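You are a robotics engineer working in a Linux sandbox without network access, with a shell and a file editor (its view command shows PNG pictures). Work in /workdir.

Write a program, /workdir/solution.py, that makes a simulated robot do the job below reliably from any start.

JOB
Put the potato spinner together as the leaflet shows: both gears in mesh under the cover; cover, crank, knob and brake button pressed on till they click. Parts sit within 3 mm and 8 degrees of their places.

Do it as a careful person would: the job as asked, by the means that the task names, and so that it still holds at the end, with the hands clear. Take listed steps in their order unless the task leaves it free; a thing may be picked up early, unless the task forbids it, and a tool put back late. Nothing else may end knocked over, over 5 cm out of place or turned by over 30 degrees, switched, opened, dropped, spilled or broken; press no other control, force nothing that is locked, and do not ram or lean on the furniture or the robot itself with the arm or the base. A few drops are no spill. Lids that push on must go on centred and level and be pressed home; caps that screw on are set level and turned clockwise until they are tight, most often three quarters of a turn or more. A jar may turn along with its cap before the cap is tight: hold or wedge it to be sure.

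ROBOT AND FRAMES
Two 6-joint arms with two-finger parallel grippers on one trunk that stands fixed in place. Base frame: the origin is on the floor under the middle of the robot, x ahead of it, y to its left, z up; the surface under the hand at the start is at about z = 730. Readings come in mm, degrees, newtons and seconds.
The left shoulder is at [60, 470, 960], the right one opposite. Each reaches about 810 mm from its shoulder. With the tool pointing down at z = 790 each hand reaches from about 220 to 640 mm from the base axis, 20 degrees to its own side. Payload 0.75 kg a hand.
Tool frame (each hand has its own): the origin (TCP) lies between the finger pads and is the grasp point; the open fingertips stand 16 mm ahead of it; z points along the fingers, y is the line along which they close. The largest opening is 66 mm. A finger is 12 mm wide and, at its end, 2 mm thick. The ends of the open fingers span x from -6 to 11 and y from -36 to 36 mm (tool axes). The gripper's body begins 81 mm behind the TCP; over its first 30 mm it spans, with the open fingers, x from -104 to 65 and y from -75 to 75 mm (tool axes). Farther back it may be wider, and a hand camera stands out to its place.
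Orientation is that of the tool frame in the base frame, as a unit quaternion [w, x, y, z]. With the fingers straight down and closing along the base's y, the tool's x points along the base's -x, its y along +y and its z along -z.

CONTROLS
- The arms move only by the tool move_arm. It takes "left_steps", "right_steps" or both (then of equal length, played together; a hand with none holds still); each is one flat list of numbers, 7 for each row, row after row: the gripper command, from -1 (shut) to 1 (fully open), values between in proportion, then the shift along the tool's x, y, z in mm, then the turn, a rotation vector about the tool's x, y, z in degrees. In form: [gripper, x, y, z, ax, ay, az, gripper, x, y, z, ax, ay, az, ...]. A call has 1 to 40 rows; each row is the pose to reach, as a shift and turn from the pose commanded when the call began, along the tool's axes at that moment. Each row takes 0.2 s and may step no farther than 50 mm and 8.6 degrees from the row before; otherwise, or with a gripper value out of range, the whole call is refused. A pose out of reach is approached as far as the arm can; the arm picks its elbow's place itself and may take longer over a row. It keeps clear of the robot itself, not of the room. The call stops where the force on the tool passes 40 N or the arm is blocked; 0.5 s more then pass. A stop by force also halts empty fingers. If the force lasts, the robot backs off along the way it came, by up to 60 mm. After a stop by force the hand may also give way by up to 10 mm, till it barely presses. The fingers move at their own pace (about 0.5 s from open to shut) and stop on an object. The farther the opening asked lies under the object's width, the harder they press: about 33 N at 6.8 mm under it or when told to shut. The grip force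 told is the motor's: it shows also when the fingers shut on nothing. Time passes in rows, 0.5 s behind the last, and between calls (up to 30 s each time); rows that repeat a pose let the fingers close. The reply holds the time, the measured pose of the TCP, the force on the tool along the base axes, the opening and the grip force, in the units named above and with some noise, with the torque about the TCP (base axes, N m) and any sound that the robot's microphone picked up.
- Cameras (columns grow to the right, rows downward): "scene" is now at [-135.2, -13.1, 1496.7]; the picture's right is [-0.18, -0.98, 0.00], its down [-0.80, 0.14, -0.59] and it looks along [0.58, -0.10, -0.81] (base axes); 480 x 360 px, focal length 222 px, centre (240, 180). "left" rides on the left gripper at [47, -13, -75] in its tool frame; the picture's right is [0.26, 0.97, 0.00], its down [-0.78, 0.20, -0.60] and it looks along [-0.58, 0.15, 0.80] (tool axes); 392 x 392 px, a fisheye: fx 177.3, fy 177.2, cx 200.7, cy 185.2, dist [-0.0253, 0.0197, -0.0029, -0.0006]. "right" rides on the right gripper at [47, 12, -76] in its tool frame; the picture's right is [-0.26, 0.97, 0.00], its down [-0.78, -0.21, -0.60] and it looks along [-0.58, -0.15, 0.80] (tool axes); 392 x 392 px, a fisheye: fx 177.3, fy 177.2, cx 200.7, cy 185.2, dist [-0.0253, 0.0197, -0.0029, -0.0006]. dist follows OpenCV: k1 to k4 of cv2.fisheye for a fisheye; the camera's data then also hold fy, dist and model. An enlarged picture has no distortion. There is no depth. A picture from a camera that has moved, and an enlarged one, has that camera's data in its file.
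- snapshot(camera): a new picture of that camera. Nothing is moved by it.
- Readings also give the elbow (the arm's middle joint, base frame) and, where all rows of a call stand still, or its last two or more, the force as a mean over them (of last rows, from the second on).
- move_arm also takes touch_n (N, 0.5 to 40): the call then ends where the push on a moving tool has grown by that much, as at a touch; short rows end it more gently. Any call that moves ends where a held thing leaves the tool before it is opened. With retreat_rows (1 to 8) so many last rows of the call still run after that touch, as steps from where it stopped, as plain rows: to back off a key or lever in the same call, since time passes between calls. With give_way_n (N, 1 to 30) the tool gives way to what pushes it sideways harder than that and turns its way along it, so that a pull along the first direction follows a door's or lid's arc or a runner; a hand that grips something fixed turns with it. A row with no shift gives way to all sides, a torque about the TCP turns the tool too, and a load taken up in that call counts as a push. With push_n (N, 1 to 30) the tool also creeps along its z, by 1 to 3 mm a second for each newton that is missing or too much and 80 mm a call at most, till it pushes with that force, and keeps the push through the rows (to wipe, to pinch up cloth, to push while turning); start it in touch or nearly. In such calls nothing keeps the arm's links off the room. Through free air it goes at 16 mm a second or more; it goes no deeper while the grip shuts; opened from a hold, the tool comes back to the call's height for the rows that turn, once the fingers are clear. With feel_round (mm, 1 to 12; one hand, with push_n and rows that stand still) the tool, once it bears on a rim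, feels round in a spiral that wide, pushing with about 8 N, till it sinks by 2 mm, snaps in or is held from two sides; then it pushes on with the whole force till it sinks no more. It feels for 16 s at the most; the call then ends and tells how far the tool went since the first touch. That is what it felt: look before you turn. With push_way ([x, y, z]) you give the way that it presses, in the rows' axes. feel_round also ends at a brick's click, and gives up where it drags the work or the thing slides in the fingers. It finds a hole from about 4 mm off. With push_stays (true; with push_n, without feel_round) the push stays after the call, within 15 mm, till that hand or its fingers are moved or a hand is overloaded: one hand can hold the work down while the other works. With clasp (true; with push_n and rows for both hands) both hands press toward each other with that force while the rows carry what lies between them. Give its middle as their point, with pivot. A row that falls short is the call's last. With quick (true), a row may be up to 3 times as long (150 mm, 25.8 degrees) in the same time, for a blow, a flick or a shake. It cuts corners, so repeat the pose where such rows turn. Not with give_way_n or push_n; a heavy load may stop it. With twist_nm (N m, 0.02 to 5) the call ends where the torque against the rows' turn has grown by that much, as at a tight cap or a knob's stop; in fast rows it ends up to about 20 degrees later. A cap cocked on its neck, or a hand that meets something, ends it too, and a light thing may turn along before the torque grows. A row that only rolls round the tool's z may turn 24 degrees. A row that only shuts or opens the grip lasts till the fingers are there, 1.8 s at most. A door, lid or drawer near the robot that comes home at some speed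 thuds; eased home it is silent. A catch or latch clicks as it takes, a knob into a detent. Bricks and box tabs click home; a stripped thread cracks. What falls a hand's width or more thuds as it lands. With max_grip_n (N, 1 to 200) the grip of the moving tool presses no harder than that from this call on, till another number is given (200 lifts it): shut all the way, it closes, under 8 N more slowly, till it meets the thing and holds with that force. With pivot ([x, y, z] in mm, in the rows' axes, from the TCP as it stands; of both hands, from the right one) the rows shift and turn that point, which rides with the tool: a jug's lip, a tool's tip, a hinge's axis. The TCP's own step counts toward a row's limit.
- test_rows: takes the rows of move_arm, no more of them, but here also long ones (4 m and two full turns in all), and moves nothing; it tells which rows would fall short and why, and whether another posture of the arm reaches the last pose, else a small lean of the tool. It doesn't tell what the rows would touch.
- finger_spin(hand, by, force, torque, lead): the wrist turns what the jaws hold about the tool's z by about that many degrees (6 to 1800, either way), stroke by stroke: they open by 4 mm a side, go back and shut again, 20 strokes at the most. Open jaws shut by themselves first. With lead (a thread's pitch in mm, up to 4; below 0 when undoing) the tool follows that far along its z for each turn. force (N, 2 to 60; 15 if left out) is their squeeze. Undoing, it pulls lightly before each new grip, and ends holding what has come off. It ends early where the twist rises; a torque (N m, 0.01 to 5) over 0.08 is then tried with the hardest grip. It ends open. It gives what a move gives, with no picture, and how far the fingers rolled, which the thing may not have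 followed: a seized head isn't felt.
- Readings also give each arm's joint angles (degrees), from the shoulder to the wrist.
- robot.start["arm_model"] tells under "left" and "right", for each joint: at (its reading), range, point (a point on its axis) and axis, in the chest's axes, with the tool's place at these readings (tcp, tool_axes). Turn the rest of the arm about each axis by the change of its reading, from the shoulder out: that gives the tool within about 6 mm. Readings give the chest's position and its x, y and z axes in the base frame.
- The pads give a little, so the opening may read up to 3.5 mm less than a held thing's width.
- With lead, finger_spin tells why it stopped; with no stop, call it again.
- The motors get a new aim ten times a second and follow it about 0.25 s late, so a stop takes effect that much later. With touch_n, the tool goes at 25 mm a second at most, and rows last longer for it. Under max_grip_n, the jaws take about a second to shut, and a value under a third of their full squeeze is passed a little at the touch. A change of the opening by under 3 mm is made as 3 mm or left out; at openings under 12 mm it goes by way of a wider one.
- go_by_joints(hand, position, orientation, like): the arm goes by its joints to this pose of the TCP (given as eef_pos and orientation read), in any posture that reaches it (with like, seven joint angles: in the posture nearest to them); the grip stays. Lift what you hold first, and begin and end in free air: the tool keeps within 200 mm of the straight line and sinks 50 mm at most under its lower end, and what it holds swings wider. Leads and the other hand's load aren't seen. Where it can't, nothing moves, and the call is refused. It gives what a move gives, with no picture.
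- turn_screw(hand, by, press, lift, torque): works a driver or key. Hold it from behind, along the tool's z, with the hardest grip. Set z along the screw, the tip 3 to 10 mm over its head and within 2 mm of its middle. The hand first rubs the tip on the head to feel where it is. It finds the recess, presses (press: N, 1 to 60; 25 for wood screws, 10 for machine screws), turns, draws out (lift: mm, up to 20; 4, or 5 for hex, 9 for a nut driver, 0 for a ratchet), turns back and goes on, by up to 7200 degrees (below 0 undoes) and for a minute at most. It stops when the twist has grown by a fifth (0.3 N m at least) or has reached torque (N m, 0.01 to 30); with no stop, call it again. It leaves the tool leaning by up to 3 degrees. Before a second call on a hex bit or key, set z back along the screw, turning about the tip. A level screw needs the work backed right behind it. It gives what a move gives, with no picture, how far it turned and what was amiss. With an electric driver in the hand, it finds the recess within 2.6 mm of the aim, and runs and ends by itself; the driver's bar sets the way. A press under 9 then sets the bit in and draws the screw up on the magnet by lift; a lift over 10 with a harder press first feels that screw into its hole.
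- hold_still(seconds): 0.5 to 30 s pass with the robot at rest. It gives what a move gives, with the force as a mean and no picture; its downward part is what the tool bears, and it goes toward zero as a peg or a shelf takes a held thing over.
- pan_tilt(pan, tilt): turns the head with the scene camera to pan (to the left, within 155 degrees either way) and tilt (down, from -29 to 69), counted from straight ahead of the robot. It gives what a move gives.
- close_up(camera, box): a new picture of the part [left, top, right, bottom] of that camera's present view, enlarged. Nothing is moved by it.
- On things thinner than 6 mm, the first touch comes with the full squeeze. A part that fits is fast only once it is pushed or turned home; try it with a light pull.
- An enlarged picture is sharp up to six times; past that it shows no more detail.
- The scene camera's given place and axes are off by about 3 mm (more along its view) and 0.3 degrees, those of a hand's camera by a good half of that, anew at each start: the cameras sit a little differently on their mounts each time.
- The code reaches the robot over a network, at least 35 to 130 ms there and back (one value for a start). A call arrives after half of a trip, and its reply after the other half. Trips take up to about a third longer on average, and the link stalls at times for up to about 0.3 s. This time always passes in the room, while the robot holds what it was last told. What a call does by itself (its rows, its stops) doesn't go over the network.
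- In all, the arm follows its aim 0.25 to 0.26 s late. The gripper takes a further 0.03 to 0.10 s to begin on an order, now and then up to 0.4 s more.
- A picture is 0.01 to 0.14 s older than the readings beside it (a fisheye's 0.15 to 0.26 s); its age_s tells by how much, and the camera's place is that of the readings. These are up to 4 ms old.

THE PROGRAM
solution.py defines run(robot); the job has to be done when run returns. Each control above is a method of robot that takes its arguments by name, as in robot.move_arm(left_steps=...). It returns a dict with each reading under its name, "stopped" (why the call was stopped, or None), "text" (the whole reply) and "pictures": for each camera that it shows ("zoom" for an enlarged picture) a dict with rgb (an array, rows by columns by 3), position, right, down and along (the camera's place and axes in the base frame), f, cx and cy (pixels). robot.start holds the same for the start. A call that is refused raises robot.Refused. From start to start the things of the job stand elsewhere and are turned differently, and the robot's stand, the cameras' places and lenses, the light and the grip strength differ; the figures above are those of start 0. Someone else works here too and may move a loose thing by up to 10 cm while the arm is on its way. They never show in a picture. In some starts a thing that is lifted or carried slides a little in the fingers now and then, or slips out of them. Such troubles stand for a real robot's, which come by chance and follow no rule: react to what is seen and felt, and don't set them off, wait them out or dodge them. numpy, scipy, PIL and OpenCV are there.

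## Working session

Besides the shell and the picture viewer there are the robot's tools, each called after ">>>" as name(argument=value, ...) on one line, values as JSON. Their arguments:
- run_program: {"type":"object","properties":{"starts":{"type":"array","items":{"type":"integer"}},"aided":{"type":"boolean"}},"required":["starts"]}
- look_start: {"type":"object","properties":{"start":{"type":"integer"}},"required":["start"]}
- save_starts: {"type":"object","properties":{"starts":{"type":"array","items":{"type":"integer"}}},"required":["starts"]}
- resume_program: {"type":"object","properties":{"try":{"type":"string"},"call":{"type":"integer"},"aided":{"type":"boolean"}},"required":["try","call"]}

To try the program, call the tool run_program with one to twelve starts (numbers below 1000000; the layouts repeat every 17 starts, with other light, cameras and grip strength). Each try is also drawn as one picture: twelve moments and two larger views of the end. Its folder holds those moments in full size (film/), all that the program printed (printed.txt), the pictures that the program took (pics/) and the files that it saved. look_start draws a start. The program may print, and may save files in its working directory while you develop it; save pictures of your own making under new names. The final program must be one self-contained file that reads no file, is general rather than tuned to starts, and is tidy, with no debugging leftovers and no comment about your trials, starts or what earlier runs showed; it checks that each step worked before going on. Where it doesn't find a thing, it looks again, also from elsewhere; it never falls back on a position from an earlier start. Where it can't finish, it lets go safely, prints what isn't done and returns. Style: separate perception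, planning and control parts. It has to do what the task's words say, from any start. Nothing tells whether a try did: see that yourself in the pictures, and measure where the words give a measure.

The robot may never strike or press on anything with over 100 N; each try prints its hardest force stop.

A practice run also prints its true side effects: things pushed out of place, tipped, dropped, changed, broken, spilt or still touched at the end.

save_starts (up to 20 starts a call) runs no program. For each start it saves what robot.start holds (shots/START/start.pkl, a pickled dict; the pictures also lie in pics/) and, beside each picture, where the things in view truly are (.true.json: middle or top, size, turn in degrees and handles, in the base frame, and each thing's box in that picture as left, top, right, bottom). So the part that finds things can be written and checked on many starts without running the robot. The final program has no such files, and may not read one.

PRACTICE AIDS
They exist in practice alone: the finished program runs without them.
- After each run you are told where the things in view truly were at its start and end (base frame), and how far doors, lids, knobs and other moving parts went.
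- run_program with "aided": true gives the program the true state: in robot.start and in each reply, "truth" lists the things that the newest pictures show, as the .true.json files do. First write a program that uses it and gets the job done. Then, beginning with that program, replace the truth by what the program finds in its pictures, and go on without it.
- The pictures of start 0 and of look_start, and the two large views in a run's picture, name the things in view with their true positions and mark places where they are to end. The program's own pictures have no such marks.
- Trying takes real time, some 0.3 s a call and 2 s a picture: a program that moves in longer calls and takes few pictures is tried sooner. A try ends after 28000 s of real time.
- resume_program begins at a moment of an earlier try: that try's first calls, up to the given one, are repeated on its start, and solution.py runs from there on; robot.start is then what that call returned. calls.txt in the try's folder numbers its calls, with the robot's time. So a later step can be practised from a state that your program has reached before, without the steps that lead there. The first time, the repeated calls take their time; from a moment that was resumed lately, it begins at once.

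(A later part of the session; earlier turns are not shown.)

```bash
cd /workdir && cat src/k_job.py
```

```text
from j_hand import *
# ============================================================================
# Control: the job
# ============================================================================

ATTEMPTS = 6
TOUR = [(0, 10), (70, 0), (-70, 0), (0, 30), (0, 0), (40, 30), (-40, 20)]
OFFSETS = [(0, 0, 0), (0, 0, 0), (1.4, 0, 3), (-0.7, 1.2, -3), (-0.7, -1.2, 0)]
SEATED = 4.0


class Stuck(Exception):
    """The job cannot go on."""


class Job:
    def __init__(self, robot):
        self.bench, self.sounds, self.scene = Bench(), [], Camera(robot, "scene")
        self.hands = {side: Hand(robot, side, self.bench, self.sounds) for side in ("left", "right")}
        self.linkages = {side: hand.arm.linkage for side, hand in self.hands.items()}
        self.bench.table = Table(np.array([hand.arm.tool[:3, 3] for hand in self.hands.values()]), np.zeros((0, 2)))
        self.clicked, self.fixed, self.site, self.whim = [], [BASKET, LID], None, 0.0

    def run(self):
        self.persist(self.calibrate)
        self.persist(self.make_room)
        for step in LEAFLET:
            self.persist(self.fit, step)
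            if step.spot:
                self.persist(self.click)
            dev.checkpoint(self, step)  # dev

    def persist(self, action, *arguments):
        """Looks round and does something; after a setback, frees the hands and begins it again in another way."""
        for attempt in range(ATTEMPTS):
            self.whim = 0.8 * attempt
            try:
                self.free_hands()
                self.look_round()
                return action(*arguments)
            except Setback as setback:
                print("Setback: %s." % setback)
                dev.setback(self, setback)  # dev
                reason = str(setback)
        raise Stuck(reason)

    def hand(self, side):
        """One hand, with the other one out of its way."""
        for other, hand in self.hands.items():
            if other != side:
                hand.park()
        return self.hands[side]

    def free_hands(self):
        """Puts back what a hand still holds, and parks both arms."""
        for hand in self.hands.values():
            if hand.load and hand.arm.gap < 1.2:
                hand.load = None
            if hand.arm.tool[2, 3] < TABLE + 190:
                hand.arm.rise(25)
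            if hand.load:
                hand.set_down(hand.source, looking=False)
            hand.arm.tip = shift(*FINGERTIP)
            hand.park()

    # Looking ----------------------------------------------------------------

    def look_round(self):
        """Checks that the parts stand where they were, and finds those that do not."""
        bench = self.bench
        view = self.scene.close_up(np.array([[x, y, TABLE] for x in (220, 720) for y in (-480, 480)]), 10)
        dev.overview(self, view)  # dev
        first = not bench.places
        for part in SEARCH_ORDER:
            if part is bench.top or part not in bench.built:
                self.look_for(self.scene, view, part)
        if first and bench.places:
            kit = np.concatenate([apply(frame, part.skin) for part, frame in bench.things()])
            bench.table = Table(kit, bare_table(view, kit))
        dev.surveyed(self)  # dev

    def look_for(self, camera, view, part):
        bench, known = self.bench, self.bench.places.get(part)
        thing, others = bench.whole(part), bench.others(*bench.group(part))
        points = prospects(view, thing, others)
        if known is not None:
            middle = apply(known, thing.shape.middle)
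            if view.hidden(apply(known, thing.skin), others).mean() > 0.3 or any(length((point - middle)[:2]) < 16 for point in points):
                return
            points.append(np.r_[middle[:2], TABLE])
        frame = find(camera, thing, points, others)
        if frame is not None:
            rest = min(thing.stands, key=lambda stand: abs(stand[2, 2] - frame[2, 2]))
            frame = settled(frame, raised(rest, TABLE))
            bench.note(part, frame if known is None or part.lies else part.twin(frame, known), 5.0)
        elif part not in bench.built:
            bench.forget(part)

    def seek(self, part):
        """Makes sure that a part's place is known, if need be by looking over the table with the hands' cameras."""
        for x, y in ((270, 300), (270, 90), (270, -90), (270, -300), (500, -300), (500, -100), (500, 100), (500, 300)):
            if part in self.bench.places:
                return
            hand = self.hand("left" if y > 0 else "right")
            tool = vantage(hand.arm.linkage, self.bench.relief(), (x, y, TABLE), 190, roll=30 * self.whim)
            if tool is not None:
                hand.travel(tool)
                self.look_for(hand.camera, hand.camera.snapshot(), part)
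        if part not in self.bench.places:
            raise Setback("the %s is nowhere to be seen" % part.name)

    def calibrate(self):
        """Each hand looks at the parts near it from several sides, to learn how far its readings are off."""
        bench = self.bench
        for side, linkage in self.linkages.items():
            hand = self.hand(side)
            near = sorted(bench.places, key=lambda part: length(bench.places[part][:3, 3] - linkage.shoulder))
            plain = [part for part in near if part in (LID, COVER, LARGE_GEAR)][:1]
            parts = plain * 3 + [part for part in near if part not in [*plain, BOWL]][:3] + [BOWL]
            for part, (roll, tilt) in list(zip(parts, TOUR))[len(hand.camera.sightings):]:
                if part in bench.places:
                    middle = apply(bench.places[part], part.shape.middle)
                    tool = vantage(linkage, bench.relief(), middle, 70 + 0.6 * part.radius, roll, tilt)
                    if tool is not None:
                        hand.travel(tool)
                        hand.sight(part, 14, 6)

    # Moving parts -----------------------------------------------------------

    def fetch(self, part, goals, coming=(), step=None):
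        """Brings a part into a hand that can set it at one of the goals, where the `coming` things will stand too."""
        bench = self.bench
        for _ in range(6):
            self.seek(part)
            goal_relief = Relief([*bench.things(part), *coming], bench.table) if coming else None
            move = next_move(self.linkages, part, bench.places[part], goals(), bench.relief(part), goal_relief, self.whim)
            dev.planned(part, move)  # dev
            if move is None:
                raise Setback("there is no way to get hold of the %s" % part.name)
            hand = self.hand(move.side)
            if move.final and step:
                hand.travel(raised(move.goal @ move.hold, 50))
                hand.sight(bench.top, 10, 6)
            if hand.pick(part, move):
                if move.final:
                    return hand, move.goal
                hand.set_down(move.goal)
        raise Setback("the %s does not come to hand" % part.name)

    def make_room(self):
        """Chooses where to build, clears that site and sets the bowl there."""
        bench = self.bench
        for part in PARTS:
            self.seek(part)
        if self.site is None:
            point = best_site(self.linkages, bench.relief(), bench.places, self.fixed)
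            self.site = shift(*point) @ turn(z=easiest_heading(self.linkages, bench.places, point))
        dev.note('SITE', self.site[:2, 3], heading(self.site[:3, 0]))  # dev
        spinner = [(part, seats(self.site)[part]) for part in (BOWL, LID, COVER)]
        for part in PARTS[3:]:
            if part not in self.fixed and in_the_way(self.linkages, bench.table, part, bench.places[part], spinner):
                stops = free_stops(self.linkages, Relief([*bench.things(part), *spinner], bench.table), part)
                if not stops or self.whim > 2:
                    self.fixed.append(part)
                    self.site = None
                    raise Setback("the %s cannot be moved aside" % part.name)
                hand, goal = self.fetch(part, lambda: stops, spinner)
                hand.set_down(goal)
        if length((bench.places[BOWL] - self.site)[:2, 3]) > 15:
            self.free_hands()
            self.look_round()
            hand, goal = self.fetch(BOWL, lambda: [self.site])
            hand.set_down(goal)
        bench.note(BOWL, pose([*bench.places[BOWL][:2, 3], TABLE], self.site[:3, :3]))

    # Putting together -------------------------------------------------------

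    def fit(self, step):
        """Sets a part on its seat, and checks that it sits there."""
        hand, like = self.fetch(step.part, lambda: [self.bench.seat(step)], step=step)
        heard = len(self.sounds)
        self.insert(hand, step, like)
        hand.let_go()
        self.review(hand, step)
        if "snap" in self.sounds[heard:]:
            self.clicked.append(step.part)

    def insert(self, hand, step, like):
        """Lowers the load onto its seat. Where it catches, it is lifted and aimed anew, and at last a little aside."""
        bench, arm, part = self.bench, hand.arm, step.part
        hand.travel(hand.goal(bench.seat(step, like), step.entry + (100 if part is BASKET else 45)))
        hand.sight_load()
        if np.isinf(trouble(arm.linkage, bench.relief(), hand.goal(bench.seat(step, like))[None], arm.gap, 30)[0]):
            raise Setback("the %s sits askew in the fingers" % part.name)
        for x, y, angle in OFFSETS:
            if not arm.lower(hand.goal(bench.seat(step, like), step.entry + 11)):
                hand.check_load()
                raise Setback("something is in the way of the %s" % part.name)
            if LID in bench.built:
                hand.sight(LID)
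            hand.sight_load()
            seat = bench.seat(step, like)
            arm.touch_down(hand.goal(nudged(seat, np.array([x, y, 0, 0, 0, angle]))), 4.0, gate=step.entry)
            hand.sight_load()
            miss = difference(hand.carried, seat)
            dev.note('   INSERTED', part.name, miss.round(1))  # dev
            if miss[2] < SEATED:
                return
            arm.ease()
            arm.rise(step.entry + 15 - miss[2])
        raise Setback("the %s does not go on" % part.name)

    def review(self, hand, step):
        """Looks at the part that was just put on. If it is not on its seat, it counts as loose again."""
        bench, part = self.bench, step.part
        bench.places[part] = bench.seat(step)
        bench.built.append(part)
        tool = vantage(hand.arm.linkage, bench.relief(), apply(bench.places[part], part.shape.middle), 65 + 0.5 * part.radius,
                       roll=hand.arm.joints[5])
        hand.travel(raised(hand.arm.tool, 30) if tool is None else tool)
        top, level = bench.top, seats(shift(z=TABLE))[bench.top]
        whole = hand.locate(bench.whole(top), bench.places[top], bench.others(*bench.built), 6, 6)
        if whole.score > LOCKED:
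            bench.refine(top, whole.frame)
        seat = bench.places[part]
        fit = whole if part is top else hand.locate(part, seat, bench.others(part), 4, 6)
        found = part.twin(fit.frame, seat)
        miss = difference(found, settled(seat, level) if part is top else seat)
        dev.reviewed(self, step, miss)  # dev
        bench.note(top, settled(bench.places[top], level))
        if fit.score > LOCKED and length(miss[:2]) < 2.5 and abs(miss[2]) < SEATED and length(miss[3:5]) < 5:
            bench.places[part] = bench.places[part] @ turn(z=miss[5])
            return
        bench.built.remove(part)
        bench.forget(part)
        if fit.score > LOCKED:
            bench.places[part] = found
        raise Setback("the %s is not on its seat" % part.name)

    def click(self):
        """Presses home what has not clicked yet. When a fit is heard to come undone, the earlier ones are pressed again."""
        steps = [step for step in LEAFLET if step.spot and step.part in self.bench.built]
        for step in steps:
            for most in (26, 33, 36):
                if step.part not in self.clicked and self.press(step, most):
                    self.clicked.append(step.part)
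        while "pop" in self.sounds:
            self.sounds.remove("pop")
            any(self.press(step, 26) for step in steps)

    def press(self, step, most):
        """Presses on a part with the tips of the shut fingers, with at most this force. Tells whether it clicked."""
        bench = self.bench
        point, relief = apply(bench.places[step.part], step.spot), bench.relief()
        pokes = {side: poke(linkage, relief, point) for side, linkage in self.linkages.items()}
        side = min(pokes, key=lambda side: pokes[side][2])
        (tool, corner, cost), hand = pokes[side], self.hand(side)
        dev.note('POKE', step.part.name, side, cost)  # dev
        if np.isinf(cost):
            raise Setback("no hand gets at the %s" % step.part.name)
        arm, heard = hand.arm, len(self.sounds)
        hand.travel(raised(tool, 45))
        hand.sight(LID, 6, 6)
        tool = shift(*(apply(bench.places[step.part], step.spot) - point)) @ tool
        arm.grip(0)
        arm.tip = corner
        arm.lower(raised(tool, 8))
        arm.touch_down(tool, 1.5)
        way, total = -UP - step.slant * bench.places[step.base][:3, 0], 0.0
        while "snap" not in self.sounds[heard:] and length(arm.force) < most and arm.miss(tool)[2] < 6 and total < 1.8 * most:
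            total += 2.5
            if not arm.lean(2.5 * way):
                total = 0.0
                break
            dev.descending(arm, arm.miss(tool))  # dev
        arm.lean(-(total + 3) * way)
        arm.rise(30)
        arm.tip = shift(*FINGERTIP)
        bench.note(LID, settled(bench.places[LID], bench.anchors[LID][0]))
        return "snap" in self.sounds[heard:]

    def finish(self):
        """Leaves the hands empty and clear, and prints what is not done."""
        for _ in range(3):
            try:
                self.free_hands()
                break
            except Setback as setback:
                print("Setback: %s." % setback)
        undone = ["the %s is not on" % step.part.name for step in LEAFLET if step.part not in self.bench.built]
        undone += ["the %s was not heard to click" % step.part.name for step in LEAFLET
                   if step.spot and step.part in self.bench.built and step.part not in self.clicked]
        print("Not done: %s." % "; ".join(undone) if undone else "The spinner is together.")


def run(robot):
    job = Job(robot)
    try:
        job.run()
    except Stuck as reason:
        print("Giving up: %s." % reason)
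    job.finish()
```

```bash
cd /workdir && cat src/a_geometry.py src/b_shapes.py src/d_parts.py
```

```text
import cv2
import numpy as np
from scipy.spatial.transform import Rotation

# ============================================================================
# Geometry. Poses are 4 x 4 matrices; lengths are in mm and angles in degrees.
# ============================================================================

UP = np.array([0.0, 0.0, 1.0])


def rotation(vector):
    return cv2.Rodrigues(np.radians(np.asarray(vector, float)))[0]


def rotation_vector(matrix):
    return np.degrees(Rotation.from_matrix(matrix[:3, :3]).as_rotvec())


def pose(position=(0, 0, 0), axes=None):
    result = np.eye(4)
    result[:3, 3] = position
    if axes is not None:
        result[:3, :3] = axes
    return result


def turn(x=0.0, y=0.0, z=0.0):
    return pose(axes=rotation([x, y, z]))


def shift(x=0.0, y=0.0, z=0.0):
    return pose([x, y, z])


def inverse(frame):
    return pose(-frame[:3, :3].T @ frame[:3, 3], frame[:3, :3].T)


def apply(frame, points):
    return np.asarray(points, float) @ frame[:3, :3].T + frame[:3, 3]


def unit(vectors):
    vectors = np.asarray(vectors, float)
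    return vectors / (np.linalg.norm(vectors, axis=-1, keepdims=True) + 1e-12)


def length(vector):
    return float(np.linalg.norm(vector))


def wrap(angle, period=360.0):
    return (angle + period / 2) % period - period / 2


def heading(vector):
    return float(np.degrees(np.arctan2(vector[1], vector[0])))


def angle_between(a, b):
    return float(np.degrees(np.arccos(np.clip(unit(a) @ unit(b), -1, 1))))


def nudged(frame, step):
    """The frame shifted and turned about its own origin, along its parent's axes."""
    return pose(frame[:3, 3] + step[:3], rotation(step[3:]) @ frame[:3, :3])


def difference(goal, frame):
    """The step by which `nudged` takes the frame to the goal."""
    return np.r_[goal[:3, 3] - frame[:3, 3], rotation_vector(goal[:3, :3] @ frame[:3, :3].T)]


def tipped(source, goal):
    """The least rotation that takes one direction to another."""
    return rotation(unit(np.cross(source, goal)) * angle_between(source, goal))


def twist(frame, other):
    """The turn about the vertical that takes one pose nearest to another."""
    relative = other[:3, :3] @ frame[:3, :3].T
    return float(np.degrees(np.arctan2(relative[1, 0] - relative[0, 1], relative[0, 0] + relative[1, 1])))


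def levelled(frame):
    return pose(frame[:3, 3], tipped(frame[:3, 2], UP) @ frame[:3, :3])
from a_geometry import *
# ============================================================================
# Perception: shapes
# ============================================================================


class Shape:
    """A solid made of lofts (stacks of rings), which knows its visible contours."""

    def __init__(self, *lofts):
        self.lofts = lofts
        columns = zip(*(self._facets(np.asarray(rings, float)) for rings in lofts))
        self.start, self.end, self.face_a, self.face_b, self.triangles = map(np.concatenate, columns)
        self.crease = np.sum(self.face_a * self.face_b, axis=1) < np.cos(np.radians(22))
        self.points = np.concatenate([np.reshape(rings, (-1, 3)) for rings in lofts])
        self.middle = (self.points.min(axis=0) + self.points.max(axis=0)) / 2
        self.radius = np.linalg.norm(self.points - self.middle, axis=1).max()

    @staticmethod
    def _facets(rings):
        ahead = np.roll(rings, -1, axis=1)
        normals = unit(np.cross(ahead[1:] - rings[:-1], rings[1:] - ahead[:-1]))
        none = np.zeros_like(normals[:1])
        start, end, face_a, face_b = (np.concatenate(pair).reshape(-1, 3) for pair in (
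            (rings, rings[:-1]), (ahead, rings[1:]),
            (none, normals, normals), (normals, none, np.roll(normals, 1, axis=1))))
        real = np.linalg.norm(end - start, axis=1) > 1e-6
        triangles = np.concatenate([np.stack([rings[:-1], ahead[:-1], ahead[1:]], axis=2),
                                    np.stack([rings[:-1], ahead[1:], rings[1:]], axis=2)]).reshape(-1, 3, 3)
        area = np.linalg.norm(np.cross(triangles[:, 1] - triangles[:, 0], triangles[:, 2] - triangles[:, 0]), axis=1)
        return start[real], end[real], face_a[real], face_b[real], triangles[area > 1e-6]

    def contour(self, eye, spacing):
        """Points about `spacing` radians apart, as seen from the eye, on creases and outlines; and their tangents."""
        front_a = np.sum(self.face_a * (eye - self.start), axis=1) > 0
        front_b = np.sum(self.face_b * (eye - self.start), axis=1) > 0
        edges = np.flatnonzero((front_a != front_b) | (self.crease & (front_a | front_b)))
        start, end = self.start[edges], self.end[edges]
        spans = np.linalg.norm(unit(end - eye) - unit(start - eye), axis=1)
        ends = np.cumsum(spans)
        marks = np.arange(spacing / 2, ends[-1], spacing)
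        index = np.searchsorted(ends, marks)
        share = 1 - (ends[index] - marks) / spans[index]
        self.last = edges[index], share  # dev
        return start[index] + (end - start)[index] * share[:, None], unit(end - start)[index]

    def hides(self, eye, points, slack=0.4):
        """Which points lie behind the solid as seen from the eye, all in the solid's own frame."""
        rays, hidden = unit(points - eye), np.zeros(len(points), bool)
        near = np.flatnonzero(np.linalg.norm(np.cross(rays, self.middle - eye), axis=1) < self.radius)
        if not len(near):
            return hidden
        rays, corners = rays[near], self.triangles - eye
        normals = np.cross(corners[:, 1] - corners[:, 0], corners[:, 2] - corners[:, 0])
        depth = np.sum(normals * corners[:, 0], axis=1)
        corners, normals, depth = corners[depth < 0], normals[depth < 0], depth[depth < 0]
        inside = np.ones((len(near), len(corners)), bool)
        for k in range(3):
            inside &= rays @ unit(np.cross(corners[:, k], corners[:, k - 2])).T < 1e-9
        ray, facet = np.nonzero(inside)
        reach = depth[facet] / np.minimum(np.sum(rays[ray] * normals[facet], axis=1), -1e-12)
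        hidden[near[ray][reach < np.linalg.norm(points[near] - eye, axis=1)[ray] - slack]] = True
        return hidden

    def skin(self, spacing):
        """Points about so far apart all over the surface."""
        a, b, c = np.moveaxis(self.triangles, 1, 0)
        areas = np.cumsum(np.linalg.norm(np.cross(b - a, c - a), axis=1) / 2)
        index = np.searchsorted(areas, np.arange(0, areas[-1], spacing ** 2 / 4))
        u, v = np.random.default_rng(0).random((2, len(index), 1))
        u, v = np.where(u + v > 1, 1 - u, u), np.where(u + v > 1, 1 - v, v)
        points = np.r_[self.points, a[index] + u * (b - a)[index] + v * (c - a)[index]]
        return points[np.unique(np.round(points / spacing), axis=0, return_index=True)[1]]


def circle(radius, sides=32):
    angles = np.arange(sides) * 2 * np.pi / sides
    return radius * np.c_[np.cos(angles), np.sin(angles)]


def square(half_width, sides=32):
    ring = circle(1.0, sides)
    return half_width * ring / np.abs(ring).max(axis=1, keepdims=True)


def oblong(half_x, half_y):
    return np.array([[1, 1], [-1, 1], [-1, -1], [1, -1]]) * [half_x, half_y]


def loft(*levels, at=(0, 0)):
    """Rings from (outline, height) pairs, which run from the bottom outward, up and inward."""
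    return np.array([np.c_[outline + at, np.full(len(outline), z)] for outline, z in levels])


def lathe(*profile, at=(0, 0), sides=32):
    return loft(*[(circle(radius, sides), z) for radius, z in profile], at=at)


def prism(outline, bottom, top, at=(0, 0)):
    return loft((outline * 0, bottom), (outline, bottom), (outline, top), (outline * 0, top), at=at)


def gear_outline(teeth, flank, phase=0.0):
    """`flank` lists the radius and the half width of a tooth from its root to its tip."""
    radius, half_width = np.array(flank, float).T
    half = np.arcsin(half_width / radius)
    angles = (np.r_[-half, half[::-1]] + np.arange(teeth)[:, None] * 2 * np.pi / teeth).ravel() + np.radians(phase)
    return np.tile(np.r_[radius, radius[::-1]], teeth)[:, None] * np.c_[np.cos(angles), np.sin(angles)]


def pear_outline(large, small, span, sides=20):
    """Round a large circle at the origin and a small one `span` along -x."""
    tangent = np.pi / 2 + np.arcsin((large - small) / span)
    a, b = np.linspace(-tangent, tangent, sides), np.linspace(tangent, 2 * np.pi - tangent, sides * 3 // 5)
    return np.r_[large * np.c_[np.cos(a), np.sin(a)], small * np.c_[np.cos(b), np.sin(b)] - [span, 0]]
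from b_shapes import *
# ============================================================================
# The kit: its parts, how they can be held and where each one belongs
# ============================================================================

TABLE = 730.0
PLATFORM_EDGE, PLATFORM_TOP = 182.0, 835.0
PLATFORM_BLOCK = Shape(prism(oblong(300, 600), TABLE, PLATFORM_TOP)), shift(PLATFORM_EDGE - 300)
WIDEST = 66.0
DOWN = turn(y=180)
FINGERTIP = np.array([1.5, 0.0, 16.0])
TILTS = np.arange(-40, 41, 10.0)


def finger_shape(gap, margin=0.0):
    """Both fingers in the tool's frame."""
    def ring(half_width, thickness, x, setback, z, side):
        return oblong(half_width + margin, thickness / 2 + margin) + [x, side * (gap / 2 + setback + thickness / 2)], z
    tip = FINGERTIP[2] + margin
    return Shape(*[loft(ring(24, 22, 0, 4, -75, side), ring(28, 22, 0, 4, -48, side), ring(6, 1.5, FINGERTIP[0], 0, tip, side),
                        ring(-margin, -2 * margin, FINGERTIP[0], 0, tip, side)) for side in (1, -1)])


class Grip:
    """The fingers close across `width` mm round the z axis of `frame`, with their lowest corner at its origin.
    A makeshift grip serves only to move the part about on the table."""

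    def __init__(self, frame, width, azimuths, tilts=TILTS, cost=0.0, makeshift=False):
        self.width, self.opening, self.cost, self.makeshift = width, min(WIDEST, width + 14), cost + makeshift, makeshift
        self.holds = np.array([frame @ self._hold(azimuth, tilt) for azimuth in azimuths for tilt in tilts])

    @staticmethod
    def _hold(azimuth, tilt):
        rise = 5 * abs(np.cos(np.radians(tilt))) + 6 * abs(np.sin(np.radians(tilt)))
        return shift(z=rise) @ turn(z=azimuth) @ turn(y=-tilt) @ DOWN @ shift(*(5 * UP - FINGERTIP))


class Part:
    """`period` is the turn after which it fits again (0: any turn). `rest` is its pose when it lies on the table.
    Teeth and spokes look the same after each `pitch` degrees, so that only the `key`, a square, tells how it is turned."""

    def __init__(self, name, shape, period, grips, colour=None, rest=np.eye(4), hull=None, key=None, pitch=None):
        self.name, self.shape, self.period, self.grips, self.colour, self.rest = name, shape, period, grips, colour, rest
        self.hull, self.key, self.pitch = hull or shape, key, pitch
        self.skin = self.hull.skin(max(4.0, self.hull.radius / 10))
        self.twins = np.array([turn(z=angle) for angle in np.arange(0, 360, period or 15)])
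        self.ways = [(grip, hold) for grip in grips for hold in grip.holds]
        self.middle = apply(rest, self.hull.middle) * [1, 1, 0]
        self.radius = np.linalg.norm((apply(rest, self.hull.points) - self.middle)[:, :2], axis=1).max()
        self.lies = rest[2, 2] < 0.5
        self.stands = [turn(z=angle) @ shift(*-self.middle) @ rest for angle in np.arange(0, 360 if self.lies else period or 1, 15)]
        self.stands += [np.eye(4)] * int(self.lies)

    def twin(self, frame, like):
        """Of the poses in which the part fits as it does in `frame`, the one turned most like another."""
        relative = frame[:3, :3].T @ like[:3, :3]
        angle = np.degrees(np.arctan2(relative[1, 0] - relative[0, 1], relative[0, 0] + relative[1, 1]))
        return frame @ turn(z=angle - wrap(angle, self.period) if self.period else angle)


def square_post(half_width, bottom, top, chamfer):
    side = oblong(1, 1)
    return loft((side * half_width, bottom), (side * half_width, top - 2), (side * (half_width - chamfer), top), (side * 0, top))


def pin(radius, bottom, top, at):
    return lathe((radius, bottom), (radius, top - 1.2), (radius - 1.1, top), (0, top), at=at, sides=24)


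GEAR_SPAN, CRANK_SPAN, SOCKET = 45.7, 46.0, (-11.9, -61.7)
BOWL_RIM = (92.0, 94.0)

SPINDLE = Shape(lathe((11.5, 2.3), (11.5, 77.6), (6.1, 77.6), (6.1, 89.5), (0, 89.5)), square_post(4.1, 89.5, 104, 1.25))
BASKET_WALL = lathe((68.4, 0), (70.4, 0), (80, 70), (76.5, 70), (68.4, 0), sides=48)
BASKET_FLOOR = [*(lathe((r + 2.5, 2.3), (r - 2.5, 2.3)) for r in 23.2 + 9.9 * np.arange(5)),
                *(apply(turn(z=angle), loft((oblong(66, 2.1), 2.3), (oblong(0, 0), 2.3))) for angle in range(0, 180, 30))]
BOWL_FLOOR = [lathe((76.2, 2.5), (64.4, 2.5), sides=64), lathe((15.2, 5), (15.2, 11), (4, 11), (4, 18), (1.3, 21.2), (0, 21.2))]
COVER_OUTLINE = pear_outline(38.5, 23.7, 45.6)
LARGE_TEETH = gear_outline(24, [(27.1, 1.9), (30, 1.65), (32, 0.63)], 7.5)
SMALL_TEETH = gear_outline(12, [(12.05, 1.81), (15, 1.59), (17, 0.6)])

BOWL = Part("bowl", Shape(*BOWL_FLOOR, lathe(BOWL_RIM, (90, 94), sides=64)), 0, [Grip(shift(0, 88.6, 72) @ turn(x=-6), 3, (0, 180))],
            hull=Shape(*BOWL_FLOOR, lathe((80, 0), (82, 0), BOWL_RIM, (90, 94), (80, 0), sides=48)))
BASKET = Part("basket", Shape(BASKET_WALL, *SPINDLE.lofts, *BASKET_FLOOR), 90, [Grip(shift(z=56), 23, range(0, 90, 15))],
              hull=Shape(BASKET_WALL, *SPINDLE.lofts, lathe((0, 0), (69, 0), (69, 2.3), (0, 2.3))),
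              key=Shape(SPINDLE.lofts[1]), pitch=30)
LID = Part("lid", Shape(
    lathe((6.5, -2.1), (95, -2.1), (95, 0), (11.5, 0), (11.5, 3), (6.5, 3), (6.5, -2.1), sides=64),
    lathe((86, -13), (88, -13), (88, -2.1), sides=64),
    lathe((11.7, 0), (11.7, 3.4), (0, 3.4), at=(GEAR_SPAN, 0)), pin(3.9, 3.4, 22, (GEAR_SPAN, 0)),
    lathe((12.7, 0), (12.7, 9.55), (9.4, 9.55), (9.4, 0.1), (0, 0.1), at=SOCKET), prism(oblong(4.9, 24.4), 0, 25, at=(-55.6, 0))),
    360, [Grip(shift(-55.6, 0, 4), 10, (90, 270)), Grip(shift(-55.6, 0, 5), 49, (0, 180), cost=2.5),
          Grip(shift(*SOCKET, 1), 25.5, range(0, 360, 30), cost=5)], rest=shift(z=13))
SMALL_GEAR = Part("small gear", Shape(
    prism(SMALL_TEETH, 0, 9.7), loft((circle(9.93), 9.7), (circle(9.93), 16), (square(4.29), 16), (square(4.29), 9.7))),
    90, [Grip(shift(z=1), 33, (15, 45, 75))], colour="yellow", key=Shape(loft((oblong(4.29, 4.29), 16), (oblong(4.29, 4.29), 2))), pitch=30)
LARGE_GEAR = Part("large gear", Shape(prism(LARGE_TEETH, 0, 9.8), lathe((9.9, 9.8), (9.9, 21), (0, 21)), square_post(6, 21, 34, 1.4)),
                  90, [Grip(shift(z=11.5), 20, range(0, 90, 15))], colour="orange", key=Shape(square_post(6, 21, 34, 1.4)), pitch=15)
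COVER = Part("cover", Shape(loft((COVER_OUTLINE, 0), (COVER_OUTLINE, 24), (unit(COVER_OUTLINE) * 10.8, 24), (unit(COVER_OUTLINE) * 10.8, 22))),
             360, [Grip(shift(-43, 0, 5), 56, (0, 180)), Grip(shift(24.6, 0, 17), 28, (90, 270), makeshift=True)], colour="teal")
CRANK = Part("crank", Shape(
    lathe((0, 0), (13, 0), (13, 15), (0, 15)), prism(oblong(CRANK_SPAN / 2, 7.6), 0, 11.19, at=(CRANK_SPAN / 2, 0)),
    lathe((0, 0), (8.9, 0), (8.9, 11.2), (0, 11.2), at=(CRANK_SPAN, 0)), pin(3.8, 11.2, 28, (CRANK_SPAN, 0))),
    360, [Grip(shift(z=3), 26, (-15, 0, 15, 165, 180, 195)),
          Grip(shift(CRANK_SPAN, 0, 16), 8, range(0, 360, 30), makeshift=True)], colour="black")
KNOB = Part("knob", Shape(lathe((4.5, 12), (4.5, 1.05), (5.6, 0), (10.96, 0), (10.96, 17.5), (13.5, 24), (13.5, 30), (9.86, 34), (0, 34))),
            0, [Grip(shift(z=19.5), 27, (0,), np.arange(-100, 101, 10.0)),
                Grip(shift(z=17) @ turn(y=84) @ shift(z=-6), 34, (90, 270), makeshift=True)],
            colour="teal", rest=shift(z=12.7) @ turn(y=-84) @ shift(z=-17))
BUTTON = Part("brake button", Shape(lathe((0, 0), (9, 0), (9, 11), (12, 11), (12, 22), (9, 24), (0, 24))),
              0, [Grip(shift(z=11), 24, (0,))], colour="red")
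PARTS = [BOWL, BASKET, LID, SMALL_GEAR, LARGE_GEAR, COVER, CRANK, KNOB, BUTTON]


class Step:
    """A part goes onto its base at `seat`, and engages `entry` mm above that. It clicks when it is pressed at `spot`;
    `slant` leans that press along the base's -x, so that a long lever pries nothing off."""

    def __init__(self, part, base, seat, entry, spot=None, slant=0.0):
        self.part, self.base, self.seat, self.entry, self.spot, self.slant = part, base, seat, entry, spot, slant


LEAFLET = [Step(BASKET, BOWL, shift(z=11), 10),
           Step(LID, BASKET, shift(z=88), 21),
           Step(SMALL_GEAR, BASKET, shift(z=91), 13),
           Step(LARGE_GEAR, LID, shift(GEAR_SPAN, 0, 3.2), 18.8),
           Step(COVER, LID, shift(GEAR_SPAN, 0, 0), 15.5, spot=(-25, 0, 24)),
           Step(CRANK, LARGE_GEAR, shift(z=22), 12, spot=(0, 0, 15)),
           Step(KNOB, CRANK, shift(CRANK_SPAN, 0, 11.2), 16.8, spot=(0, 0, 34), slant=0.4),
           Step(BUTTON, LID, shift(*SOCKET, 0), 9.55, spot=(0, 0, 24))]
```

```bash
cd /workdir && cat src/h_arm.py src/j_hand.py
```

```text
import re
from e_linkage import *
from f_space import *
import hooks as dev  # dev
# ============================================================================
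# Control: one arm
# ============================================================================

WAIST_PLAY = 0.2
GAIN, BAND = 0.5, 0.5
FRICTION = 2200.0
STIFFNESS = np.array([0.75, 3.5, 3.5, 0.18, 0.65, 0.18])


class Setback(Exception):
    """A step did not work out, and has to be begun again."""


class Arm:
    """Moves one arm. Its joints read a little off (`offsets`) and stick, so that they trail their aim (`lag`)."""

    def __init__(self, robot, side, sounds):
        self.robot, self.side, self.sounds = robot, side, sounds
        self.linkage = Linkage(robot.start, side)
        self.offsets, self.lag, self.opening = np.zeros(6), np.zeros(6), WIDEST
        self.tip = shift(*FINGERTIP)
        self.read(robot.start)

    def read(self, reply):
        w, x, y, z = reply[self.side + "_orientation"]
        self.reading = pose(reply[self.side + "_eef_pos"], Rotation.from_quat([x, y, z, w]).as_matrix())
        self.joints = self.linkage.joints(self.reading)
        self.force = np.array(reply.get(self.side + "_mean force", reply[self.side + "_contact_force"]))
        self.gap = reply[self.side + "_finger_gap"]
        self.sounds += re.findall("snap|pop", str(reply.get("heard")))
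        self.reply = reply  # dev

    @property
    def tool(self):
        return self.linkage.tool(self.joints + self.offsets)

    @property
    def bearing(self):
        """The upward force on the tool, beyond what the joints' friction can feign."""
        return self.force[2] - FRICTION / length((self.reading[:3, 3] - self.linkage.shoulder)[:2])

    def send(self, changes, rests=1):
        """One call, whose rows change the joints' aim by so much. Tells whether it ran to its end."""
        before, aim = self.joints, self.joints + self.lag
        steps = inverse(self.linkage.tool(aim)) @ self.linkage.tool(aim + np.array([*changes, *[changes[-1]] * rests]))
        rows = [[2 * self.opening / WIDEST - 1, *step[:3, 3], *rotation_vector(step)] for step in steps]
        try:
            reply = self.robot.move_arm(**{self.side + "_steps": [float(value) for value in np.ravel(rows)]})
        except self.robot.Refused as refusal:
            raise Setback("a move was refused: %s" % refusal)
        self.read(reply)
        self.lag = np.zeros(6) if reply["stopped"] else self.lag + changes[-1] + before - self.joints
        dev.moved(self)  # dev
        return not reply["stopped"]

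    def grip(self, opening):
        self.opening = float(np.clip(opening, 0, WIDEST))
        self.send([np.zeros(6)], rests=3)

    def follow(self, path):
        """Moves smoothly through a list of true joint angles."""
        path = np.array([self.joints, *(np.array(path) - self.offsets)])
        dense = np.concatenate([np.linspace(a, b, 12, endpoint=False) for a, b in zip(path, path[1:])] + [path[-1:]])
        tools = self.linkage.tool(dense)
        steps = np.array([difference(b, a) for a, b in zip(tools, tools[1:])])
        effort = np.max([np.linalg.norm(steps[:, :3], axis=1) / 28, np.linalg.norm(steps[:, 3:], axis=1) / 5,
                         np.abs(np.diff(dense, axis=0)).max(axis=1) / 7], axis=0)
        spent = np.r_[0, np.cumsum(effort + 1e-9)]
        count = int(np.ceil(spent[-1])) + 1
        share = np.linspace(0, 1, count + 1)[1:]
        share -= 0.5 * np.sin(2 * np.pi * share) / (2 * np.pi)
        rows = np.column_stack([np.interp(share * spent[-1], spent, column) for column in dense.T])
        origin = path[0]
        for first in range(0, count, 20):
            chunk = rows[first:first + 20]
            if not self.send(chunk - origin, rests=int(first + 20 >= count)):
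                return False
            origin = chunk[-1]
        self.lag = np.clip(self.lag, -2.5, 2.5)
        return True

    def miss(self, tool):
        """How far the working point is from where it would be with the tool at a pose, and the turn that is left."""
        return difference(tool @ self.tip, self.tool @ self.tip)

    def correct(self, tool, drop=0.0):
        """One small step: part of the way to the vertical line through a pose, and `drop` mm down."""
        miss, aim = self.miss(tool), self.joints + self.lag
        aside = miss[:2] * (GAIN if length(miss[:2]) < 2 else 0.8)
        turned = miss[3:] * np.clip(1 - BAND / (length(miss[3:]) + 1e-9), 0, 0.8)
        moved = nudged(self.linkage.tool(aim) @ self.tip, np.r_[aside, -drop, turned]) @ inverse(self.tip)
        change = self.linkage.joints(moved) - aim
        self.lag[0] = np.clip(self.lag[0], -WAIST_PLAY, WAIST_PLAY)
        if abs(change[0]) > 0.02:
            change[0] += np.sign(change[0]) * WAIST_PLAY - self.lag[0]
        count = int(np.ceil(max(np.abs(change).max() / 2, abs(drop) / 8, 1)))
        return self.send([change * (row + 1) / count for row in range(count)])

    def lower(self, tool, tolerance=0.8):
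        """Comes down the vertical line to a pose. Tells whether it got there without meeting anything."""
        for attempt in range(40):
            miss = self.miss(tool)
            height, aside = -miss[2], length(miss[:2]) + max(0.0, length(miss[3:]) - 0.8) - attempt / 30
            if height < 0.8 and aside < tolerance:
                break
            drop = min(height, max(2.5, height / 2.5)) if aside < tolerance + height / 5 else 0.0
            if not self.correct(tool, max(drop, 0)) or self.bearing > 7:
                return False
        return True

    def touch_down(self, tool, force, gate=None):
        """Comes down toward a pose in small steps, till something bears the tool with this force or it is well past.
        It slows down `gate` mm above the pose as long as it is not well aimed."""
        for attempt in range(60):
            miss = self.miss(tool)
            dev.descending(self, miss)  # dev
            if miss[2] > 9 or attempt and self.bearing > force:
                break
            waiting = gate is not None and 0 < -miss[2] - gate < 4.5 and length(miss[:2]) > 0.7 + attempt / 40
            if not self.correct(tool, 0.7 if waiting else 2.5):
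                break

    def rise(self, height):
        """Goes straight up. The shoulder sticks the longest, so its aim leads until it gives."""
        start, joints = self.tool, self.joints
        for lead in (0.9, 0.4, 0.4, 0.4, 0.4, 0.4, 0.4, 0.4):
            if self.joints[1] < joints[1] - 0.1:
                break
            self.send([np.array([0, -lead, 0, 0, 0, 0])], rests=0)
        done = 0.0
        while done < height:
            step = min(5 + done, height - done)
            self.correct(within_reach(self.linkage, raised(start, done)), -step)
            done += step

    def ease(self):
        """Takes the push off what the tool rests on."""
        if self.force[2] > 2:
            self.lean(self.force[2] * UP)

    def lean(self, force):
        """Changes the aim so that the working point presses with this much more force, a vector in N."""
        points = (self.linkage.tool(self.joints + np.r_[np.zeros((1, 6)), np.eye(6) / 100]) @ self.tip)[:, :3, 3]
        change = np.degrees(points[1:] - points[0]) / 10 @ force / STIFFNESS
        count = int(np.ceil(np.abs(change).max() / 1.5))
        return self.send([change * (row + 1) / count for row in range(count)], rests=2)
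from g_survey import *
from h_arm import *
from i_plan import *
# ============================================================================
# Perception: what is known of the things on the table
# ============================================================================


def settled(frame, like):
    """The pose at the height and tilt of another one."""
    return pose([*frame[:2, 3], like[2, 3]], rotation(twist(like, frame) * UP) @ like[:3, :3])


class Bench:
    """`places` are as they were last seen. `anchors` are where things rest on the level, for the cameras to learn from."""

    def __init__(self):
        self.places, self.anchors, self.built, self.table = {}, {}, [BOWL], None

    @property
    def top(self):
        """The part by which the spinner, as far as it is built, is best seen."""
        return self.built[:3][-1]

    def note(self, part, frame, spread=40.0):
        """The part has come to rest at a new place, which is known within `spread` mm."""
        self.refine(part, frame)
        self.anchors[part] = frame, spread

    def refine(self, part, frame):
        if part in self.built and part in self.places:
            change = frame @ inverse(self.places[part])
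            self.places.update({other: change @ self.places[other] for other in self.built})
        self.places[part] = frame

    def forget(self, part):
        self.anchors.pop(part, None)
        return self.places.pop(part, None)

    def things(self, *without):
        return [(part, frame) for part, frame in self.places.items() if part not in without]

    def relief(self, *without):
        return Relief(self.things(*without), self.table)

    def others(self, *without):
        return [(part.shape, frame) for part, frame in self.things(*without) if part is not BOWL]

    def group(self, part):
        return self.built if part in self.built else [part]

    def whole(self, part):
        """The part with what shows of all that is built together with it, as one thing."""
        if part not in self.built[1:]:
            return part
        lofts = {other: other.shape.lofts for other in self.built}
        if LID in lofts:
            lofts.update({BOWL: (), BASKET: SPINDLE.lofts})
        if COVER in lofts:
            lofts.update({BASKET: (), SMALL_GEAR: (), LARGE_GEAR: LARGE_GEAR.shape.lofts[1:]})
        into = inverse(self.places[part])
        shape = Shape(*[apply(into @ self.places[other], rings) for other in lofts for rings in lofts[other]])
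        return Part(part.name, shape, part.period, [], rest=seats(np.eye(4))[part])

    def seat(self, step, like=None):
        """Where a part belongs now; of its twin poses, the one most like another."""
        seat = levelled(self.places[step.base] @ step.seat)
        if step.part is LARGE_GEAR:
            seat = seat @ turn(z=-wrap(twist(seat, self.places[SMALL_GEAR]), SMALL_GEAR.pitch) / 2)
        return seat if like is None else step.part.twin(seat, like)


# ============================================================================
# Control: a hand, which is an arm with its camera and what it holds
# ============================================================================

LOCKED = 0.45


class Hand:
    def __init__(self, robot, side, bench, sounds):
        self.arm, self.bench = Arm(robot, side, sounds), bench
        self.camera = HandCamera(robot, self.arm)
        self.load, self.grasp, self.source = None, None, None

    @property
    def carried(self):
        return self.arm.tool @ self.grasp

    def goal(self, frame, height=0.0):
        """The tool's pose that has the load so far above a pose."""
        return raised(frame, height) @ inverse(self.grasp)

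    def travel(self, tool):
        riders = np.r_[GRIPPER, finger_shape(WIDEST).skin(10.0)]
        if self.load:
            riders = np.r_[riders, apply(self.grasp, self.load.skin)]
        else:
            self.arm.opening = WIDEST
        if not self.arm.follow(route(self.arm.linkage, self.bench.relief(), self.arm.tool, tool, riders)):
            self.check_load()
            raise Setback("the arm met something on its way")
        if length(self.arm.miss(tool)[:3]) > 30:
            raise Setback("the arm fell short")

    def park(self):
        shoulder = self.arm.linkage.shoulder
        home = shift(*shoulder) @ shift(260, 20 * np.sign(shoulder[1]), 70) @ DOWN @ turn(z=180)
        if length(self.arm.miss(home)[:3]) > 30:
            self.travel(home)

    def locate(self, thing, frame, others, radius, twists):
        """The fit of a thing that stands within `radius` mm and `twists` degrees of a pose."""
        doubt, round_ = self.camera.doubt, not thing.period and frame[2, 2] > 0.5
        view = self.camera.close_up(apply(frame, thing.shape.points), radius + 3 * doubt + 3)
        others = others + ([(self.load.shape, self.carried)] if self.load else [])
        prior = leeway(radius + 2, 2 * doubt, doubt, 0.1 if round_ else twists / 2 + 3)
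        angles = [0] if round_ else sorted(np.arange(-twists, twists + 1, 6), key=abs)
        fit = search(view, thing.shape, [nudged(frame, np.r_[np.zeros(5), angle]) for angle in angles], radius + 3 * doubt, prior, others)
        fit = Fit([view], thing.shape, keyed(view, thing, fit.frame, others) if twists else fit.frame, prior, others, reach=4)
        dev.located(self, thing, frame, view, fit, others)  # dev
        return fit

    def sight(self, part, radius=4.0, twists=0.0):
        """Finds a part, with all that is built together with it, near its known place. Returns how far off it was."""
        bench, frame = self.bench, self.bench.places[part]
        fit = self.locate(bench.whole(part), frame, bench.others(*bench.group(part)), radius, twists)
        if fit.score < LOCKED:
            raise Setback("the %s is not where it was" % part.name)
        found = fit.frame
        if part in bench.anchors:
            anchor, doubt = bench.anchors[part][0], self.camera.doubt
            if length((found - anchor)[:2, 3]) > 8 + 4 * doubt or abs(twist(anchor, found)) > 10 + doubt:
                bench.anchors[part] = settled(found, anchor), 40.0
            found = self.camera.learn(fit, *bench.anchors[part]) @ found
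            dev.learnt(self, found)  # dev
        bench.refine(part, found)
        return difference(found, frame)

    def sight_load(self, radius=2.0):
        """Finds how the part sits in the fingers."""
        self.check_load()
        part, frame, others = self.load, self.carried, self.bench.others()
        view = self.camera.close_up(apply(frame, part.shape.points), radius + 6)
        prior = leeway(radius + 1, radius + 1, radius, radius + 1 if part.period else 0.2, frame[:3, 2])
        fit = search(view, part.shape, [frame], radius, prior, others, level=False)
        if fit.score < 0.7:
            wide = search_in_grip(view, part.shape, self.arm.tool, frame, prior / 4, others)
            fit = wide if wide.score > fit.score + 0.04 else fit
        dev.held(self, view, fit)  # dev
        if fit.score < LOCKED:
            raise Setback("the %s has slipped in the fingers" % part.name)
        self.grasp = self.arm.tip = inverse(self.arm.tool) @ fit.frame

    def check_load(self):
        if self.load and self.arm.gap < 1.2:
            name = self.load.name
            self.load, self.arm.tip = None, shift(*FINGERTIP)
            raise Setback("the %s has fallen out of the fingers" % name)

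    def pick(self, part, move):
        """Takes a part. Tells whether it stood as the move expects; if not, it is left there."""
        arm, bench = self.arm, self.bench
        twin = inverse(bench.places[part]) @ move.source
        self.travel(raised(move.source @ move.hold, HOVER))
        change = self.sight(part, 12, 12)
        if length(change[:2]) > 12 or length(change[3:]) > 10:
            return False
        arm.opening = move.grip.opening
        arm.lower(raised(bench.places[part] @ twin @ move.hold, 22), tolerance=1.0)
        self.sight(part)
        tool = bench.places[part] @ twin @ move.hold
        arm.lower(tool)
        dev.note('   down', difference(tool, arm.tool).round(1), arm.force.round(0))  # dev
        if length(arm.miss(tool)[:3]) > 4.5:
            raise Setback("the fingers do not get round the %s" % part.name)
        arm.ease()
        arm.grip(0)
        dev.note('   gap', arm.gap)  # dev
        if arm.gap < 1.2 or abs(arm.gap + 1 - move.grip.width) > 4.5:
            arm.grip(move.grip.opening)
            raise Setback("the fingers have no proper hold on the %s" % part.name)
        self.load, self.source = part, bench.forget(part) @ twin
        self.grasp = inverse(arm.tool) @ self.source
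        arm.rise(20)
        self.sight_load()
        return True

    def let_go(self):
        """Opens the fingers and lifts them clear. Returns where the load was left."""
        frame = self.carried
        self.arm.ease()
        self.arm.grip(self.arm.gap + 15)
        self.load, self.arm.tip = None, shift(*FINGERTIP)
        self.arm.rise(35)
        return frame

    def set_down(self, frame, looking=True):
        """Sets the load down on the table."""
        part = self.load
        self.travel(self.goal(frame, 30))
        if looking:
            self.sight_load()
        self.arm.lower(self.goal(frame, 8), tolerance=2.0)
        self.arm.touch_down(self.goal(frame), 2.0)
        self.check_load()
        self.bench.note(part, settled(self.let_go(), frame))
```

```bash
cd /workdir && cat dev/hooks.py dev/build.py dev/rec.py dev/ed.py dev/vs.py; ls dev runs
```

```text
import sys,re,time,pickle,glob,numpy as np,cv2
from rec import P
verbose=False;count=0;base=0;pictures=True;R=None;trace=[]
def call(): return R.calls+base if R else 0
def moved(arm):
    r=arm.reply;extra=[l for l in r['text'].split('\n') if not re.match(r'(time_s|left[_ ]|right[_ ]|chest|head pan|truth)',l)]
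    trace.append((call(),arm.side,r['time_s'],arm.tool[:3,3],arm.joints,arm.force,arm.gap,arm.lag.copy()))
    if verbose: P('   ',call(),arm.side[0],arm.tool[:3,3].round(1),'F',arm.force.round(0),'gap',arm.gap,'lag',arm.lag.round(1),*extra)
    elif extra: P('   !',call(),arm.side[0],arm.tool[:3,3].round(0),'F',arm.force.round(0),*extra)
def note(*a): P(*a)
def descending(arm,miss): P('      .',call(),miss.round(1),'F',arm.force.round(0),'b %.0f'%arm.bearing)
def show(label,view,*items,hidden=()):
    global count
    if not pictures: return ''
    from dbg import draw,Image
    count+=1
    Image.fromarray(draw(view,list(items),1.3,label='%d %s'%(count,label),rot=view.eye[2]<1400,hidden=hidden)).save('v%03d.jpg'%count,quality=88)
    return 'v%d'%count
def located(hand,thing,frame,view,fit,others):
    from world import fmt,difference
    P(call(),hand.arm.side[0],'sight',thing.name,show(thing.name+' %.2f'%fit.score,view,(thing.shape,fit.frame),hidden=others),'score %.2f n %d share %.2f'%(fit.score,fit.count,fit.share),fmt(fit.frame),'d',difference(fit.frame,frame).round(1))
def learnt(hand,found):
    from world import fmt
    P('      ->',fmt(found),'err',hand.camera.errors.round(1))
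def held(hand,view,fit):
    from world import fmt,difference
    P(call(),hand.arm.side[0],'held',hand.load.name,show('held %.2f'%fit.score,view,(hand.load.shape,fit.frame)),'score %.2f n %d'%(fit.score,fit.count),fmt(fit.frame),'d',difference(fit.frame,hand.carried).round(1),'gap',hand.arm.gap)
def recognised(camera,part,view,fit,others):
    from world import fmt
    P(call(),camera.name,'recognise',part.name,show(part.name+' %.2f'%fit.score,view,(part.shape,fit.frame),hidden=others),'score %.2f n %d share %.2f'%(fit.score,fit.count,fit.share),fmt(fit.frame))
def overview(job,view): P(call(),'LOOK',show('overview',view),'t %.0f cpu %.0f'%(trace[-1][2] if trace else 0,time.process_time()))
def truths(parts):
    from world import NAMES
    return ' | '.join('%s %s y%d t%d z%d'%(p.name,[round(x) for x in t['centre'][:2]],t['yaw'],t['tilt'],t['foot_top_z'][0]) for n,p in NAMES.items() if p in parts for t in [R.truth.get(n)] if t)
_last={}
def surveyed(job):
    from world import NAMES,tpose,PARTS,length,fmt,wrap,twist
    b=job.bench
    for n,p in NAMES.items():
        t=R.truth.get(n)
        if p in b.built[1:]:continue
        if p not in b.places:P('   MISSING',p.name,truths([p]))
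        elif t:
            T=tpose(t);d=(b.places[p]-T)[:2,3]
            if length(d)>14 or t['tilt']>5 and not p.lies:P('   OFF',p.name,fmt(b.places[p]),'truth',truths([p]))
def planned(part,m):
    from world import fmt
    P('MOVE',part.name,*([m.side,'final' if m.final else 'stop','w%d'%m.grip.width,'%.1f'%m.cost,fmt(m.source@m.hold),'>',fmt(m.goal@m.hold)] if m else ['NONE']))
def reviewed(job,step,miss): P('   REVIEW',step.part.name,miss.round(1),truths(job.bench.built))
def setback(job,s):
    from world import PARTS
    P('SETBACK',call(),s,'||',truths(PARTS))
def checkpoint(job,step):
    import d_parts
    class K(pickle.Pickler):
        def persistent_id(s,o):
            if o is R: return 'robot'
            if isinstance(o,d_parts.Part): return o.name
    K(open('ck%d.pkl'%call(),'wb')).dump(job);P('== checkpoint',call(),step and step.part.name,[p.name for p in job.clicked])
def restore(folder,n):
    import d_parts
    global base
    base=n
    class U(pickle.Unpickler):
        def persistent_load(s,k): return R if k=='robot' else {p.name:p for p in d_parts.PARTS}[k]
    return U(open('/workdir/runs/%s/ck%d.pkl'%(folder,n),'rb')).load()
def close(): pickle.dump(trace,open('trace.pkl','wb'));P('END',call(),'t %.0f cpu %.0f'%(trace[-1][2],time.process_time()),truths(list(__import__('world').PARTS)))
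"build.py [dev]: concatenates src into solution.py; with 'dev' the logging lines stay in"
import re,sys
ORDER='a_geometry d0_rig b_shapes d_parts c_fit g_sight g_survey e_linkage f_space i_plan h_arm j_hand k_job'.split()
import os
dev='dev' in sys.argv;body=[];imports=set()
for n in ORDER:
    if not os.path.exists('/workdir/src/%s.py'%n):continue
    lines=[]
    for l in open('/workdir/src/%s.py'%n).read().split('\n'):
        if re.match(r'from [a-z]0?_\w+ import \*',l) or l.startswith('import hooks'):continue
        if re.match(r'(import|from) ',l):imports.add(l);continue
        if l.endswith('# dev') and not dev:continue
        lines.append(l)
    body.append('\n'.join(lines).strip('\n'))
std=sorted(i for i in imports if i.split()[1] in('re','copy','itertools','contextlib'));rest=sorted(imports-set(std),key=lambda l:(l.startswith('from'),l))
head=open('/workdir/src/header.txt').read()+'\n'+'\n'.join(std)+'\n\n'+'\n'.join(rest)+'\n\n'
text=head+'\n\n\n'.join(body)+'\n'
if dev:
    text='import os;os.environ["OMP_NUM_THREADS"]=os.environ["OPENBLAS_NUM_THREADS"]="1"\n'+text+'''
import sys,types;sys.path.insert(0,'/workdir/dev');cv2.setNumThreads(1)
_m=types.ModuleType('whole');_m.__dict__.update(globals())
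for _n in %r+['whole']:sys.modules[_n]=_m
for _v in list(globals().values()):
    if isinstance(_v,type) and _v.__module__==__name__:_v.__module__='whole'
import hooks as dev,rec,traceback
_run=run
def run(robot):
    dev.R=rec.Rec(robot)
    try:%s
    except Exception:rec.P(traceback.format_exc());raise
    finally:dev.close()
'''%(ORDER,'exec(%r,globals())'%open(sys.argv[2]).read() if len(sys.argv)>2 else '_run(dev.R)')
open('/workdir/solution.py','w').write(text)
import pickle,sys,builtins,numpy as np
sys.path[:0]=['/workdir/src','/workdir/dev']
np.set_printoptions(precision=2,suppress=True,linewidth=190)
class Rec:
    "counts calls and keeps the newest truth"
    def __init__(s,robot):
        s._r=robot;s.start=robot.start;s.Refused=robot.Refused;s.calls=0;s.truth={};s._note(robot.start)
    def _note(s,r):
        for t in r.get('truth') or []: s.truth[t['name']]=t
    def __getattr__(s,n):
        if n.startswith('_'): raise AttributeError(n)
        f=getattr(s._r,n)
        def g(**k):
            s.calls+=1;r=f(**k);s._note(r);return r
        return g
_out=None
def P(*a):
    global _out
    if _out is None:_out=open('out.txt','w')
    print(*a,file=_out,flush=True)
def edit(path,*pairs):
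    path='/workdir/'+path;s=open(path).read()
    for a,b in pairs:
        assert s.count(a)==1,(path,a,s.count(a))
        s=s.replace(a,b)
    open(path,'w').write(s)
def between(path,a,b,new):
    path='/workdir/'+path;s=open(path).read();i=s.index(a);j=s.index(b,i) if b else len(s)
    open(path,'w').write(s[:i]+new+s[j:])
from dbg import *
import glob
d=sorted(glob.glob('/workdir/runs/%s*'%sys.argv[1]))[-1];ids=[]
for a in sys.argv[2:]:
    ids+=list(range(int(a.split('-')[0]),int(a.split('-')[-1])+1))
ims=[np.array(Image.open(f)) for f in ['%s/v%03d.jpg'%(d,i) for i in ids] if glob.glob(f)]
if len(ims)>6: ims=[cv2.resize(i,None,fx=.75,fy=.75,interpolation=cv2.INTER_AREA) for i in ims]
tile(ims,'/workdir/pics/a.png',4 if len(ims)>6 else min(3,len(ims)))
dev:
PP.pkl
__pycache__
build.py
bv.pkl
cal.pkl
dbg.py
ed.py
ex.py
fake.py
hooks.py
init1.pkl
lib0.py
maps.py
models0.py
models1.py
models2.py
pfit.py
rec.py
sheet.py
t1.py
t10.py
t11.py
t12.py
t13.py
t14.py
t15.py
t16.py
t17.py
t18.py
t19.py
t2.py
t20.py
t21.py
t22.py
t23.py
t24.py
t3.py
t4.py
t5.py
t6.py
t7.py
t8.py
t9.py
two.sh
vs.py
world.py

runs:
002_start1
003_start1
004_start1
005_start0
006_start0
006_start13
006_start6
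007_start0
008_start0
009_start0
010_start0
011_start0
012_start0
013_start0
014_start0
015_start0
016_start0
017_start0
018_start0
019_start0
020_start0
021_start0
022_start0
023_start0
024_start0
025_start0
026_start0
028_start18
028_start20
028_start21
028_start22
028_start24
028_start26
028_start27
028_start28
028_start30
028_start31
028_start34
028_start52
```

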